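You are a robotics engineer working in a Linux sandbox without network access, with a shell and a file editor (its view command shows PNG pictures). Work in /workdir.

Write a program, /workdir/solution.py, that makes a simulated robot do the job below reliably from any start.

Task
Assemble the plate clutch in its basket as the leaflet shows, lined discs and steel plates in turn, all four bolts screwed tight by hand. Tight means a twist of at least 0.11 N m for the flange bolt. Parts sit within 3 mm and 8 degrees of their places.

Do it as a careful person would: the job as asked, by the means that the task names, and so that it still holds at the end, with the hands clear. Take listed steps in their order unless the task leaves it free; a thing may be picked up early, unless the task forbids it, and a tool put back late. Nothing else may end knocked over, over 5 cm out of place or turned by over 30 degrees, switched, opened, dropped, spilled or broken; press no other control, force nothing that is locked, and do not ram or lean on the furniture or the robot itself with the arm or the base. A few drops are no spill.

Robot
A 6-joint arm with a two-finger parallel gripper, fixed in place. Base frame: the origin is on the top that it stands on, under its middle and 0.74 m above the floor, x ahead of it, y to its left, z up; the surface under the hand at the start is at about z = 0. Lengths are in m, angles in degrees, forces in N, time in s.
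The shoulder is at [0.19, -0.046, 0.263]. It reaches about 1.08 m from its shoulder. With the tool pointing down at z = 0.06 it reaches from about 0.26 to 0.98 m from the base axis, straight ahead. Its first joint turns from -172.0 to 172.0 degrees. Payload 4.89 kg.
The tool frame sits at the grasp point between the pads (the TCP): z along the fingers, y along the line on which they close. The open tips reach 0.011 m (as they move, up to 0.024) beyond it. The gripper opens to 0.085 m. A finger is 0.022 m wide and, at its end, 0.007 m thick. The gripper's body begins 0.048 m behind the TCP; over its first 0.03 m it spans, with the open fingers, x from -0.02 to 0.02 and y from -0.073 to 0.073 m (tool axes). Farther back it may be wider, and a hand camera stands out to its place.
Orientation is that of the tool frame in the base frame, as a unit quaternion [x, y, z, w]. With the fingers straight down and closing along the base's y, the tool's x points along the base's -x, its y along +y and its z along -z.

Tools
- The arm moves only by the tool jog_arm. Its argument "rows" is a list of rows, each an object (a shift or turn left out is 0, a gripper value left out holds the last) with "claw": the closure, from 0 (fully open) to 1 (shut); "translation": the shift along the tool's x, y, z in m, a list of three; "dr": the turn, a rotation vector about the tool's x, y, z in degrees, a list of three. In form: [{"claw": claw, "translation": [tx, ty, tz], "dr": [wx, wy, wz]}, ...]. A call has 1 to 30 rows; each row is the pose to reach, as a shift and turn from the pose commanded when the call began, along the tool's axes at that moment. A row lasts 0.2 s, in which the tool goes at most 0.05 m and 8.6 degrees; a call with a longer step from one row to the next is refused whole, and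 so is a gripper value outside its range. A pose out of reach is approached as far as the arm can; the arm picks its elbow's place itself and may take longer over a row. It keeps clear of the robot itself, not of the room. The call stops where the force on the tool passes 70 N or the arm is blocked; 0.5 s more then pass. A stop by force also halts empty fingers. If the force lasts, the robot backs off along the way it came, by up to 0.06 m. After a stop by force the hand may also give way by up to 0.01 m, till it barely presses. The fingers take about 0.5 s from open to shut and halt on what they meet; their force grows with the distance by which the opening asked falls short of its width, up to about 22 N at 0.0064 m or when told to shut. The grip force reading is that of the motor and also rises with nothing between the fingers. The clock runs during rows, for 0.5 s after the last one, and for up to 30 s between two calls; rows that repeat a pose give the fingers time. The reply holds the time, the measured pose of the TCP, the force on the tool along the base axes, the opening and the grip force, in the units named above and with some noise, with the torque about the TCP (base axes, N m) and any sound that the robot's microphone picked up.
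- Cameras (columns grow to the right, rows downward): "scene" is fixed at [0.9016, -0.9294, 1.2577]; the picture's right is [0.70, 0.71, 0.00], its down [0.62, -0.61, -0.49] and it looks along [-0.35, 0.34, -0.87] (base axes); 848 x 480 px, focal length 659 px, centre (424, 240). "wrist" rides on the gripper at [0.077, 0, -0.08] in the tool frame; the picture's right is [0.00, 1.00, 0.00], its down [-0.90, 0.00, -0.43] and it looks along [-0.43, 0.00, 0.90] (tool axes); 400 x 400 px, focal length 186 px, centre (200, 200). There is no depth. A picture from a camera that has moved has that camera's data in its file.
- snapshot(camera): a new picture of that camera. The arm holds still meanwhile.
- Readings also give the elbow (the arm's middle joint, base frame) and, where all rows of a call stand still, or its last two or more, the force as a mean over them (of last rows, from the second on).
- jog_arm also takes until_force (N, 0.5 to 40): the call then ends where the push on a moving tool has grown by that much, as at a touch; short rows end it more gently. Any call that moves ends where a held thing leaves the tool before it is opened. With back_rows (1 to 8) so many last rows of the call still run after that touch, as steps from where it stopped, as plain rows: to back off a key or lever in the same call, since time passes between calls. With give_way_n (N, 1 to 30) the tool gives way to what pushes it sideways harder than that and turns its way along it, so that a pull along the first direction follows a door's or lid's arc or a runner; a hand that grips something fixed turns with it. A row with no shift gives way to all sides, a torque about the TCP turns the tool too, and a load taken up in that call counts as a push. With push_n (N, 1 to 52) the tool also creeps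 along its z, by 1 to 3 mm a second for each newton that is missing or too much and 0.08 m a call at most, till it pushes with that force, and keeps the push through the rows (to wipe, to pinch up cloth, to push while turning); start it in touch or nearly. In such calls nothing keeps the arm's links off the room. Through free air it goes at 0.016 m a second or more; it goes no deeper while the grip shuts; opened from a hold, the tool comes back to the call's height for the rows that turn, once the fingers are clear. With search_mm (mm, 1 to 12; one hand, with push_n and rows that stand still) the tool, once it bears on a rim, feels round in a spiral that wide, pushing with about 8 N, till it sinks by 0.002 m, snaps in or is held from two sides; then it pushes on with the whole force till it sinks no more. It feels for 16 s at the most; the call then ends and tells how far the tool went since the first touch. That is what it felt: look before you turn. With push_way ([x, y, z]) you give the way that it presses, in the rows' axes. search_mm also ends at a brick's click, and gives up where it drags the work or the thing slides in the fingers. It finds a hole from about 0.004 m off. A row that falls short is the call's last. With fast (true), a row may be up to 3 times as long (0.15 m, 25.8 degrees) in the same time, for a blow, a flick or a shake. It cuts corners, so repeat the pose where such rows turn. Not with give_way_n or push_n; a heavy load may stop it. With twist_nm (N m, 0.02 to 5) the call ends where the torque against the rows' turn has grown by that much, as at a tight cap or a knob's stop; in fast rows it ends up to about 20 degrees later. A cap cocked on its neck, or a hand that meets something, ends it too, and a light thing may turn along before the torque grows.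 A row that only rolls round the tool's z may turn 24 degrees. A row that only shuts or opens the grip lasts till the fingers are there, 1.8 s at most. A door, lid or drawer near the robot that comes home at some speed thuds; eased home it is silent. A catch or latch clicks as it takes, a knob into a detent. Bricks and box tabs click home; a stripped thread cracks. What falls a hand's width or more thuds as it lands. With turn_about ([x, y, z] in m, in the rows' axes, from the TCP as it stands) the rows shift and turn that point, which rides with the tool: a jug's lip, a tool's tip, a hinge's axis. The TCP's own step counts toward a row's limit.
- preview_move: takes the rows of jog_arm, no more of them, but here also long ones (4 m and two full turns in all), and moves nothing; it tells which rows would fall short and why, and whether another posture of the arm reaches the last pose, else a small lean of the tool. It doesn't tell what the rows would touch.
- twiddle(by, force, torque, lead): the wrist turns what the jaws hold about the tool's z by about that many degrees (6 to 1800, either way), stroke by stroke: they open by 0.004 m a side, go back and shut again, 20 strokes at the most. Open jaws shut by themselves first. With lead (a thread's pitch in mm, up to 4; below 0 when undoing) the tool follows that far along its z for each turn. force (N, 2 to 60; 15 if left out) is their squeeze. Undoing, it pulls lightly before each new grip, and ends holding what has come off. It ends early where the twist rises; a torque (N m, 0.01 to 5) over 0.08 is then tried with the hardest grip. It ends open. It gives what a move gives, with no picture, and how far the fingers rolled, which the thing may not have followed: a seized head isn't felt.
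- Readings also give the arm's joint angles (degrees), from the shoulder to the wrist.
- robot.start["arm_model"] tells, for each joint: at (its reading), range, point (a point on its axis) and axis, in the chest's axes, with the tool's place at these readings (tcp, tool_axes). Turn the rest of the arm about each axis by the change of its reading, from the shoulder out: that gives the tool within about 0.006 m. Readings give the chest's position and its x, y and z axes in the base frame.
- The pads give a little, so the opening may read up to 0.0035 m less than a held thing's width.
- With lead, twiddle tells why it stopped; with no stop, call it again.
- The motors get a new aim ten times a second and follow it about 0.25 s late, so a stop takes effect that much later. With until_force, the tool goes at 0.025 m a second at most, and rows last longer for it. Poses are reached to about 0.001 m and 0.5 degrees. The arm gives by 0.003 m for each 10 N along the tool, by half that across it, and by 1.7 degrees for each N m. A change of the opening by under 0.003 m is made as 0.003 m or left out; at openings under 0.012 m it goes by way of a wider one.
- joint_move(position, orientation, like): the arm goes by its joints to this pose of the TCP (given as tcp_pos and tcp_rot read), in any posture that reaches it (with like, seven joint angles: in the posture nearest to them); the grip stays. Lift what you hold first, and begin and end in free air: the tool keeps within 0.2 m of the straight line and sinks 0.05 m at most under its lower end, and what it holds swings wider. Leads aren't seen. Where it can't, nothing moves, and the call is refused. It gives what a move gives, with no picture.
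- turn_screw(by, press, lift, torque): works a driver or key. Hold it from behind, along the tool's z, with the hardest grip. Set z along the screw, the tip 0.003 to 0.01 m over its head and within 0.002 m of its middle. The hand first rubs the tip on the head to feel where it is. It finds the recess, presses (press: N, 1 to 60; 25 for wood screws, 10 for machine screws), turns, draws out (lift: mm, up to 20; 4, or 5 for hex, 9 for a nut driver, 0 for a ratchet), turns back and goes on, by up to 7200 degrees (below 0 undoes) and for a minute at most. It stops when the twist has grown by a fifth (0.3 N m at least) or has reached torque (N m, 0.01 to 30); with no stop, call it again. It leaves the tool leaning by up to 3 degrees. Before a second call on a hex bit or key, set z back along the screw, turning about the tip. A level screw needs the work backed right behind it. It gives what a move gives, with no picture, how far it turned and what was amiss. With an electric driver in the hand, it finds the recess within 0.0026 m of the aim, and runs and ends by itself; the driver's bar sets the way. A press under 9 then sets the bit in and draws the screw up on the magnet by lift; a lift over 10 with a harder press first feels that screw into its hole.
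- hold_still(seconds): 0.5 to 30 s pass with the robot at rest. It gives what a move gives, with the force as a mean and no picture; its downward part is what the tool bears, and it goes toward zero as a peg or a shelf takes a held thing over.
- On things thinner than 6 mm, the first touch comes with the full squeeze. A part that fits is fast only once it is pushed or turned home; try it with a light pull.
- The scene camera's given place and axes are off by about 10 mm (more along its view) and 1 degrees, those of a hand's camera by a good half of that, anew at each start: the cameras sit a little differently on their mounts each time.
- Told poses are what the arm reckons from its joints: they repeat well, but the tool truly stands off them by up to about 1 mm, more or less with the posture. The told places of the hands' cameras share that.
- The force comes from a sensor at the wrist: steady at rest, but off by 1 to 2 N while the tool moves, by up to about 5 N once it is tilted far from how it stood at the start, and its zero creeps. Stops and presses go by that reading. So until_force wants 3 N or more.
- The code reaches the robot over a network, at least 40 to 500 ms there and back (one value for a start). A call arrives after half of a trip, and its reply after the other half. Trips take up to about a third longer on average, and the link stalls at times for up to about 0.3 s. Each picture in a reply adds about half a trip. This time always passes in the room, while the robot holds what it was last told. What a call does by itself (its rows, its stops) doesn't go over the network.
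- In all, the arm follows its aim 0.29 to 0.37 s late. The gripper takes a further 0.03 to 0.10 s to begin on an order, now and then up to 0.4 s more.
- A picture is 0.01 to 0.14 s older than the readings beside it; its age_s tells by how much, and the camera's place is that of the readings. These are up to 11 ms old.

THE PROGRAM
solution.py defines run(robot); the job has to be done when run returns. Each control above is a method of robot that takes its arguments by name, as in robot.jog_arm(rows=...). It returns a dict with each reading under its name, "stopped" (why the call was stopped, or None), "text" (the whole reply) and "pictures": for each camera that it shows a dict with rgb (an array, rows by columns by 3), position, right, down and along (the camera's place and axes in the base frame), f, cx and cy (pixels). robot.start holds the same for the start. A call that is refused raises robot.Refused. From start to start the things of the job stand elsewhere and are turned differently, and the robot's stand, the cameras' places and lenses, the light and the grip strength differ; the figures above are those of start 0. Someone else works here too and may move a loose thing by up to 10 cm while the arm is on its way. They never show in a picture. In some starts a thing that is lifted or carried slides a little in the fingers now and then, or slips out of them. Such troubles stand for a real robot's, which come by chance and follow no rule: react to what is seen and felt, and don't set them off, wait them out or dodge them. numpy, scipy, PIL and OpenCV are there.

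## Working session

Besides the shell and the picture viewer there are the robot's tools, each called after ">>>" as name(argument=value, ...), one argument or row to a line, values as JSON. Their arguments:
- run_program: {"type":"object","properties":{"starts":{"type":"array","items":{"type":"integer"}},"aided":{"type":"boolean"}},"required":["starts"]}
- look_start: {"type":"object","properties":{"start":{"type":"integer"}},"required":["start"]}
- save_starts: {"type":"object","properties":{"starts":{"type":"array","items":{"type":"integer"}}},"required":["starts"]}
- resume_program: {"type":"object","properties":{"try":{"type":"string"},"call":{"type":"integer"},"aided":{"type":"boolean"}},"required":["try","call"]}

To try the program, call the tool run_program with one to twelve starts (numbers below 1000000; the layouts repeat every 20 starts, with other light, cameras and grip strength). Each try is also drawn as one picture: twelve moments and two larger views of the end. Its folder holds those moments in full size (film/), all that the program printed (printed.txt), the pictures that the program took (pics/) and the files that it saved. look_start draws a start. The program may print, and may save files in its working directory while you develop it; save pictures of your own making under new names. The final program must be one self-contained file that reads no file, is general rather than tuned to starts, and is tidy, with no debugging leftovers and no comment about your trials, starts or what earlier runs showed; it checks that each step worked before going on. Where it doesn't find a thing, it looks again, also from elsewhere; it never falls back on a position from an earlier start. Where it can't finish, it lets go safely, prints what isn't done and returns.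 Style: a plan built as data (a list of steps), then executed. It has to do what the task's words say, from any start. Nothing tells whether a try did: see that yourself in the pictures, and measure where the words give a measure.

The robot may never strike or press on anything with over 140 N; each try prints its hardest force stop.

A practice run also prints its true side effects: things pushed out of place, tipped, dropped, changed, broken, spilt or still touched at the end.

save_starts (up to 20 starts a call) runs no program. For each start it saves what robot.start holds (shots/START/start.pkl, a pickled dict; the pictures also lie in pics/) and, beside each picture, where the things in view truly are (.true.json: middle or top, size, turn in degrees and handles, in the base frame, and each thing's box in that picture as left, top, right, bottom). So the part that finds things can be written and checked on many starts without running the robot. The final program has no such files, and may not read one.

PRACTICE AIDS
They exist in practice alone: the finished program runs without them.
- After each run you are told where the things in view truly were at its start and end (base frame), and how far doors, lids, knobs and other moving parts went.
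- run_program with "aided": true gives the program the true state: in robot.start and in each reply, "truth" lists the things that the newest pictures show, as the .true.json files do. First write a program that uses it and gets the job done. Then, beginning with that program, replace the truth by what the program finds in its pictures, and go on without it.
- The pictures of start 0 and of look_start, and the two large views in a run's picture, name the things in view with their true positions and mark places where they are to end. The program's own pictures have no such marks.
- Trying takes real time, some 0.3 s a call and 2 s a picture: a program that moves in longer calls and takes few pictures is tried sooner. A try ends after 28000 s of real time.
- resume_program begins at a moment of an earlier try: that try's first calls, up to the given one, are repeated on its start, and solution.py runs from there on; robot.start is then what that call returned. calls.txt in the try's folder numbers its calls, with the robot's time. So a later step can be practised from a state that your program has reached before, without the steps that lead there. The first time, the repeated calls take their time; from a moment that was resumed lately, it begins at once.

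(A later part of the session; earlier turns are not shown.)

```bash
cd /workdir && tail -n +59 runs/016_start0/solution.py; cut -c1-170 runs/016_start0/log.txt | tail -62; tail -n +59 runs/015_start0/solution.py | head -40
```

```text
B = np.array([0.3477, -0.3651])
def run(robot):
    a = Arm(robot)
    T = B + 0.0265 * np.array([0.7071, 0.7071])
    def roll(deg, z=None, pre=[], post=[], step=23.9, **kw):
        t = [0, 0, 0] if z is None else list(a.R.inv().apply(np.array([*T, z]) - a.p))
        n = int(np.ceil(abs(deg) / step)); rows = [dict(q, translation=t) for q in pre] + [dict(translation=t, dr=[0, 0, deg * k / n]) for k in range(1, n + 1)]
        rows += [dict(rows[-1], **q) for q in post]
        r = a.call('jog_arm', 'roll', rows=rows, **kw); log('   ', r['time'], r['wrist_torque'][2], r['joint angles'][-1]); return r
    a.grip(0.0); z = a.mp[2]
    for k in range(10):
        r = roll(165 - a.last['joint angles'][-1], push_n=2, twist_nm=0.1)
        if r['stopped']: break
        z = max(z - 0.00115, 0.093 + tip(0.014))
        roll(-165 - a.last['joint angles'][-1], z, pre=[dict(claw=claw(0.021)), dict(claw=claw(0.021))], post=[dict(claw=1.0)])
        a.snap(f'k{k}')
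    a.snap('h0')
    roll(-100 - a.last['joint angles'][-1], z, pre=[dict(claw=claw(0.021)), dict(claw=claw(0.021))], post=[dict(claw=1.0)])
    for k in range(16): roll(5, post=[{}])
    a.snap('h1')
    r = a.call('twiddle', 'twiddle', by=120, lead=1.0, torque=0.2); log(r['time'])
    a.snap('h2'); a.grip(0.0)
    for k in range(12): roll(5, post=[{}])
    a.grip(0.023); a.go([*T[:2], 0.14]); a.snap('h3')
22 roll p [ 366.5 -346.2  117.4] F [-0.5, 1.0, -0.1] w 14.0 g 22.0
    408.1 0.0 -100.4
23 roll p [ 366.4 -346.1  117.4] F [0.3, 0.5, -0.5] w 13.7 g 21.4
    409.1 -0.06 -94.8
24 roll p [ 366.5 -346.2  117.4] F [0.2, -0.1, -0.3] w 12.8 g 22.2
    410.2 0.07 -90.4
25 roll p [ 366.5 -346.2  117.4] F [0.7, 0.8, -0.1] w 13.1 g 21.6
    411.2 0.11 -85.3
26 roll p [ 366.6 -346.2  117.4] F [0.1, 0.1, -0.1] w 13.1 g 22.2
    412.2 0.1 -80.3
27 roll p [ 366.6 -346.3  117.3] F [0.1, 0.5, -0.5] w 13.1 g 21.7
    413.2 0.11 -75.3
28 roll p [ 366.6 -346.3  117.3] F [0.2, 0.0, -0.3] w 13.1 g 22.2
    414.3 0.19 -70.5
29 roll p [ 366.7 -346.3  117.3] F [0.0, 0.5, -0.4] w 13.7 g 22.0
    415.3 0.23 -65.5
30 roll p [ 366.7 -346.3  117.3] F [-0.3, 0.2, -0.3] w 14.0 g 21.8
    416.3 0.14 -60.2
31 roll p [ 366.8 -346.4  117.3] F [-0.2, 0.4, -0.9] w 14.4 g 21.7
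    417.4 0.12 -55.2
32 roll p [ 366.8 -346.4  117.3] F [0.2, 0.3, 0.0] w 14.4 g 22.1
    418.4 0.12 -50.2
33 roll p [ 366.8 -346.4  117.3] F [0.3, 0.5, -0.2] w 14.8 g 21.9
    419.4 0.17 -45.2
34 roll p [ 366.8 -346.5  117.2] F [0.5, 0.3, -0.2] w 14.8 g 21.6
    420.5 0.07 -40.1
35 roll p [ 366.8 -346.5  117.2] F [-0.6, 0.3, 0.3] w 14.8 g 22.0
    421.5 0.09 -35.3
36 roll p [ 366.8 -346.6  117.2] F [0.6, -0.1, 0.2] w 14.8 g 21.9
    422.5 0.08 -30.2
37 roll p [ 366.8 -346.7  117.2] F [0.3, 0.3, -0.1] w 14.8 g 21.9
    423.5 0.02 -25.0
38 roll p [ 366.8 -346.7  117.2] F [0.1, 0.5, -0.3] w 14.4 g 22.3
    424.6 0.02 -20.2
40 twiddle p [ 367.1 -346.3  116.9] F [0.6, 0.2, -0.4] w 22.3 g 0.0 mean force: [0.47, 0.34, -0.47] fingers rolled: 120.0 strokes: 4
448.3
42 grip p [ 367.1 -346.2  117. ] F [0.6, 0.7, -0.5] w 13.1 g 21.9 mean force: [0.56, 0.55, -0.32]
43 roll p [ 367.5 -346.5  116.9] F [0.3, 0.0, -0.7] w 13.1 g 21.6
    450.9 0.12 116.8
44 roll p [ 367.6 -346.6  116.9] F [0.1, -0.2, -0.3] w 13.7 g 22.0
    451.9 0.18 121.6
45 roll p [ 367.6 -346.7  116.9] F [0.3, -0.2, -0.1] w 14.0 g 21.6
    452.9 0.15 126.9
46 roll p [ 367.6 -346.8  116.9] F [0.0, 0.4, -0.3] w 14.4 g 21.9
    453.9 0.14 131.9
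47 roll p [ 367.6 -346.9  116.9] F [-0.3, -0.1, -0.2] w 14.8 g 21.6
    455.0 0.13 136.7
48 roll p [ 367.6 -347.   116.9] F [-0.3, 0.1, 0.0] w 14.8 g 21.9
    456.0 0.12 141.7
49 roll p [ 367.5 -347.1  116.8] F [0.5, 0.0, -0.5] w 14.8 g 21.9
    457.0 0.08 146.8
50 roll p [ 367.5 -347.2  116.8] F [-0.4, 0.3, -0.4] w 14.8 g 22.0
    458.1 0.05 151.9
51 roll p [ 367.2 -346.9  116.8] F [-0.9, 0.9, -0.4] w 14.8 g 21.6
    459.1 -0.02 157.0
52 roll p [ 367.2 -347.1  116.8] F [0.3, 0.2, -0.5] w 14.4 g 21.3
    460.1 -0.02 161.9
53 roll p [ 367.3 -347.1  116.8] F [-0.2, 0.5, -0.1] w 14.0 g 22.4
    461.1 -0.03 166.8
54 roll p [ 367.2 -347.1  116.8] F [-0.2, 0.1, -0.5] w 13.7 g 21.6
    462.2 -0.07 172.1
55 grip p [ 367.9 -346.4  117. ] F [0.1, 0.7, -0.4] w 23.6 g 0.1 mean force: [0.06, 0.55, -0.26]
B = np.array([0.3477, -0.3651])
def run(robot):
    a = Arm(robot); R0 = down(-179.9)
    hd = np.radians(86.5); s = np.array([np.cos(hd) * np.cos(0.175), np.sin(hd) * np.cos(0.175), np.sin(0.175)])
    F = np.array([0.4612, -0.2901, 0.0209]) + s * 0.001
    RP = down(86.5, -15); ax = RP.apply([0, 0, 1])
    c = F - s * 0.0145; c[2] = 0.012 + 0.004
    G = c - ax * tip(0.015)
    a.go([0.42, -0.3, 0.15], down(-50), w=0.028); a.go([*G[:2], 0.14], down(86.5))
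    a.go(G - ax * 0.04, RP); a.snap('g0')
    a.go(G, RP, step=0.01, tag='at'); a.snap('g1')
    a.grip(0.018, ''); a.grip(0.0); a.snap('g2')
    t = a.mR.inv().apply(F + s * 0.014 - a.mp); t[1] = 0; log('tip', t, a.mR.inv().apply(s))
    a.go([*G[:2], 0.16], RP); a.snap('g3')
    RH = down(0, 85); T = np.array([*(B + 0.0265 * np.array([0.7071, 0.7071])), 0.089])
    P = T - RH.apply(t)
    a.go(P + [0.03, 0, 0.05], down(0, 0)); a.go(P + [0, 0, 0.04], RH, tag='level'); log(a.last['joint angles'])
    a.go(P + [0, 0, 0.012], RH, hold=2, tag='over'); a.snap('g4'); a.snap('sc', 'scene')
    a.go(P + [0, 0, 0.004], RH)
    a.go(P + [0, 0, -0.008], RH, step=0.001, until_force=3, tag='down'); a.snap('g5'); log(P)
    a.push(6, search_mm=3, push_way=list(a.R.inv().apply([0, 0, -1])), tag='search'); a.snap('g6')
    a.grip(0.026); a.snap('g7')
    a.rel([0.02, 0, 0.05]); a.go([*T[:2], 0.15], down(0)); a.snap('g8')
    def to(yaw, **kw):
        a.go(None, down(yaw), **kw)
    j1 = a.last['joint angles'][0]
    def roll(deg, w=None, pre=[], post=[], **kw):
        n = int(np.ceil(abs(deg) / 23.9)); rows = pre + [dict(dr=[0, 0, deg * k / n]) for k in range(1, n + 1)]
        rows += [dict(rows[-1], **q) for q in post]
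        r = a.call('jog_arm', 'roll', rows=rows, **kw); log('   ', r['time'], r['wrist_torque'], r['joint angles'][-1]); return r
    roll(-165 - a.last['joint angles'][-1])
    a.go([*T[:2], 0.0995 + tip(0.015)], None, w=0.024); a.snap('g9')
    a.grip(0.0)
    for k in range(10):
        r = roll(165 - a.last['joint angles'][-1], push_n=3, twist_nm=0.12)
        if r['stopped']: break
        roll(-165 - a.last['joint angles'][-1], pre=[dict(claw=claw(0.023))], post=[dict(claw=1.0)])
    a.snap('h0')
    a.grip(0.023); roll(-100 - a.last['joint angles'][-1]); a.grip(0.0)
    for k in range(10): roll(5, post=[{}, {}])
```

```bash
cd /workdir && grep -A1 roll runs/015_start0/log.txt | cut -c1-130 | head -36 | paste - - ; echo; head -34 runs/016_start0/log.txt | cut -c1-130 | paste - -; grep -h "g 2[0-9]\|g 1[0-9]" runs/021*/log.txt | head -3
```

```text
27 roll p [ 366.6 -347.   149.9] F [0.4, 0.8, -0.5] w 25.9 g 0.1	    344.9 [-0.1, 0.06, 0.02] -164.9
--	31 roll p [ 366.1 -346.3  123.2] F [-0.6, 0.5, 3.4] w 14.8 g 22.1
    352.2 [-0.05, 0.03, 0.04] 165.1	32 roll p [ 366.2 -346.1  122. ] F [-1.0, 0.6, 0.0] w 13.1 g 21.7
    356.8 [-0.09, -0.01, 0.04] -165.1	33 roll p [ 366.2 -346.2  121.2] F [-0.6, 1.4, 3.2] w 13.1 g 21.3
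    360.9 [-0.09, -0.01, 0.05] 164.9	34 roll p [ 366.4 -346.5  120.2] F [-0.3, 1.1, 2.7] w 14.8 g 22.1
    365.5 [-0.04, 0.02, 0.02] -165.1	35 roll p [ 366.6 -346.6  119.4] F [-0.6, 0.6, 2.6] w 14.8 g 21.8
    369.5 [-0.01, -0.03, 0.05] 165.0	36 roll p [ 366.5 -346.4  117.9] F [-1.0, -0.1, -0.2] w 17.6 g 21.3
    374.1 [-0.01, 0.06, 0.06] -164.8	37 roll p [ 366.7 -346.8  117. ] F [-0.3, 0.7, 2.6] w 17.6 g 22.0
    378.1 [-0.06, 0.08, 0.04] 165.1	38 roll p [ 366.5 -346.5  115.3] F [-0.6, 0.7, 0.0] w 17.6 g 22.0
    382.6 [-0.11, 0.0, 0.05] -165.2	39 roll p [ 366.4 -346.5  114.5] F [-0.2, 0.9, 3.0] w 17.6 g 21.9
    386.6 [-0.07, 0.03, 0.06] 165.0	40 roll p [ 366.6 -346.   113.4] F [0.0, 0.1, 0.3] w 17.6 g 21.9
    391.2 [-0.02, 0.01, 0.06] -164.8	41 roll p [ 366.2 -346.1  112.3] F [0.2, 0.7, 3.0] w 17.6 g 21.0
    395.3 [-0.05, 0.0, 0.03] 165.1	42 roll p [ 366.3 -346.3  111.8] F [0.4, 1.1, 0.1] w 18.0 g 21.8
    399.7 [-0.1, 0.04, 0.05] -165.6	43 roll p [ 366.7 -346.4  111.5] F [-0.2, 1.4, 1.1] w 17.6 g 21.8 stopped in row 8: the torque grew by the amount asked; the comma
    402.5 [-0.11, 0.07, -0.01] 7.5	--
46 roll p [ 366.7 -346.6  111.4] F [0.5, 0.0, 0.0] w 23.6 g 0.0	    405.6 [0.0, 0.09, 0.0] -100.1
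--	48 roll p [ 366.7 -346.5  111.4] F [0.2, 0.4, -0.4] w 18.0 g 21.5 mean force: [0.26, 0.72, -0.47]
    408.3 [-0.05, 0.0, 0.06] -95.2	49 roll p [ 366.7 -346.5  111.3] F [0.5, 0.5, 0.0] w 18.0 g 21.9 mean force: [0.58, 0.53, -0.3]

1 grip p [ 365.9 -346.5  124.2] F [-0.5, 0.2, 0.3] w 14.8 g 21.5 mean force: [-0.31, 0.36, 0.36]	2 roll p [ 366.3 -346.4  123.1] F [-0.3, 0.9, 3.3] w 14.8 g 21.7
    352.2 0.04 165.0	3 roll p [ 366.3 -346.3  122. ] F [-0.5, 0.6, 0.1] w 13.1 g 21.3
    357.0 0.04 -165.2	5 roll p [ 366.1 -346.5  121. ] F [0.3, 0.3, -0.2] w 13.1 g 22.0
    361.2 0.06 165.2	6 roll p [ 366.5 -346.   121.4] F [-1.1, 0.2, -0.5] w 14.8 g 22.0
    366.0 0.03 -164.9	8 roll p [ 366.1 -346.1  120.5] F [-0.2, 0.2, 0.1] w 14.8 g 21.7
    370.1 0.0 164.7	9 roll p [ 366.8 -347.1  120.3] F [-1.6, 0.8, -0.5] w 13.1 g 22.0
    374.9 0.04 -164.9	11 roll p [ 367.  -346.8  119.2] F [-0.6, 0.8, 2.5] w 13.1 g 21.9
    379.0 0.03 165.6	12 roll p [ 366.4 -345.9  118.5] F [-0.2, 1.7, 0.0] w 14.8 g 21.1
    384.0 0.07 -165.3	14 roll p [ 366.2 -346.   117.7] F [0.3, 1.3, 2.8] w 14.8 g 21.6
    388.0 0.04 164.8	15 roll p [ 366.5 -346.3  118. ] F [-1.3, 1.6, 0.1] w 12.8 g 22.5
    392.7 0.04 -165.1	17 roll p [ 366.6 -346.5  117.1] F [-0.2, 1.7, 2.9] w 12.8 g 21.9
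    396.8 0.04 165.2	18 roll p [ 366.5 -346.4  116.8] F [-0.5, 0.2, 1.1] w 14.8 g 21.7
    401.6 0.05 -165.1	20 roll p [ 366.2 -346.7  116.6] F [-0.2, 0.0, -0.1] w 13.1 g 22.4 stopped in row 10: the torque grew by the amount asked; the com
    405.0 -0.07 29.2	22 roll p [ 366.5 -346.2  117.4] F [-0.5, 1.0, -0.1] w 14.0 g 22.0
    408.1 0.0 -100.4	23 roll p [ 366.4 -346.1  117.4] F [0.3, 0.5, -0.5] w 13.7 g 21.4
    409.1 -0.06 -94.8	24 roll p [ 366.5 -346.2  117.4] F [0.2, -0.1, -0.3] w 12.8 g 22.2
    410.2 0.07 -90.4	25 roll p [ 366.5 -346.2  117.4] F [0.7, 0.8, -0.1] w 13.1 g 21.6
```

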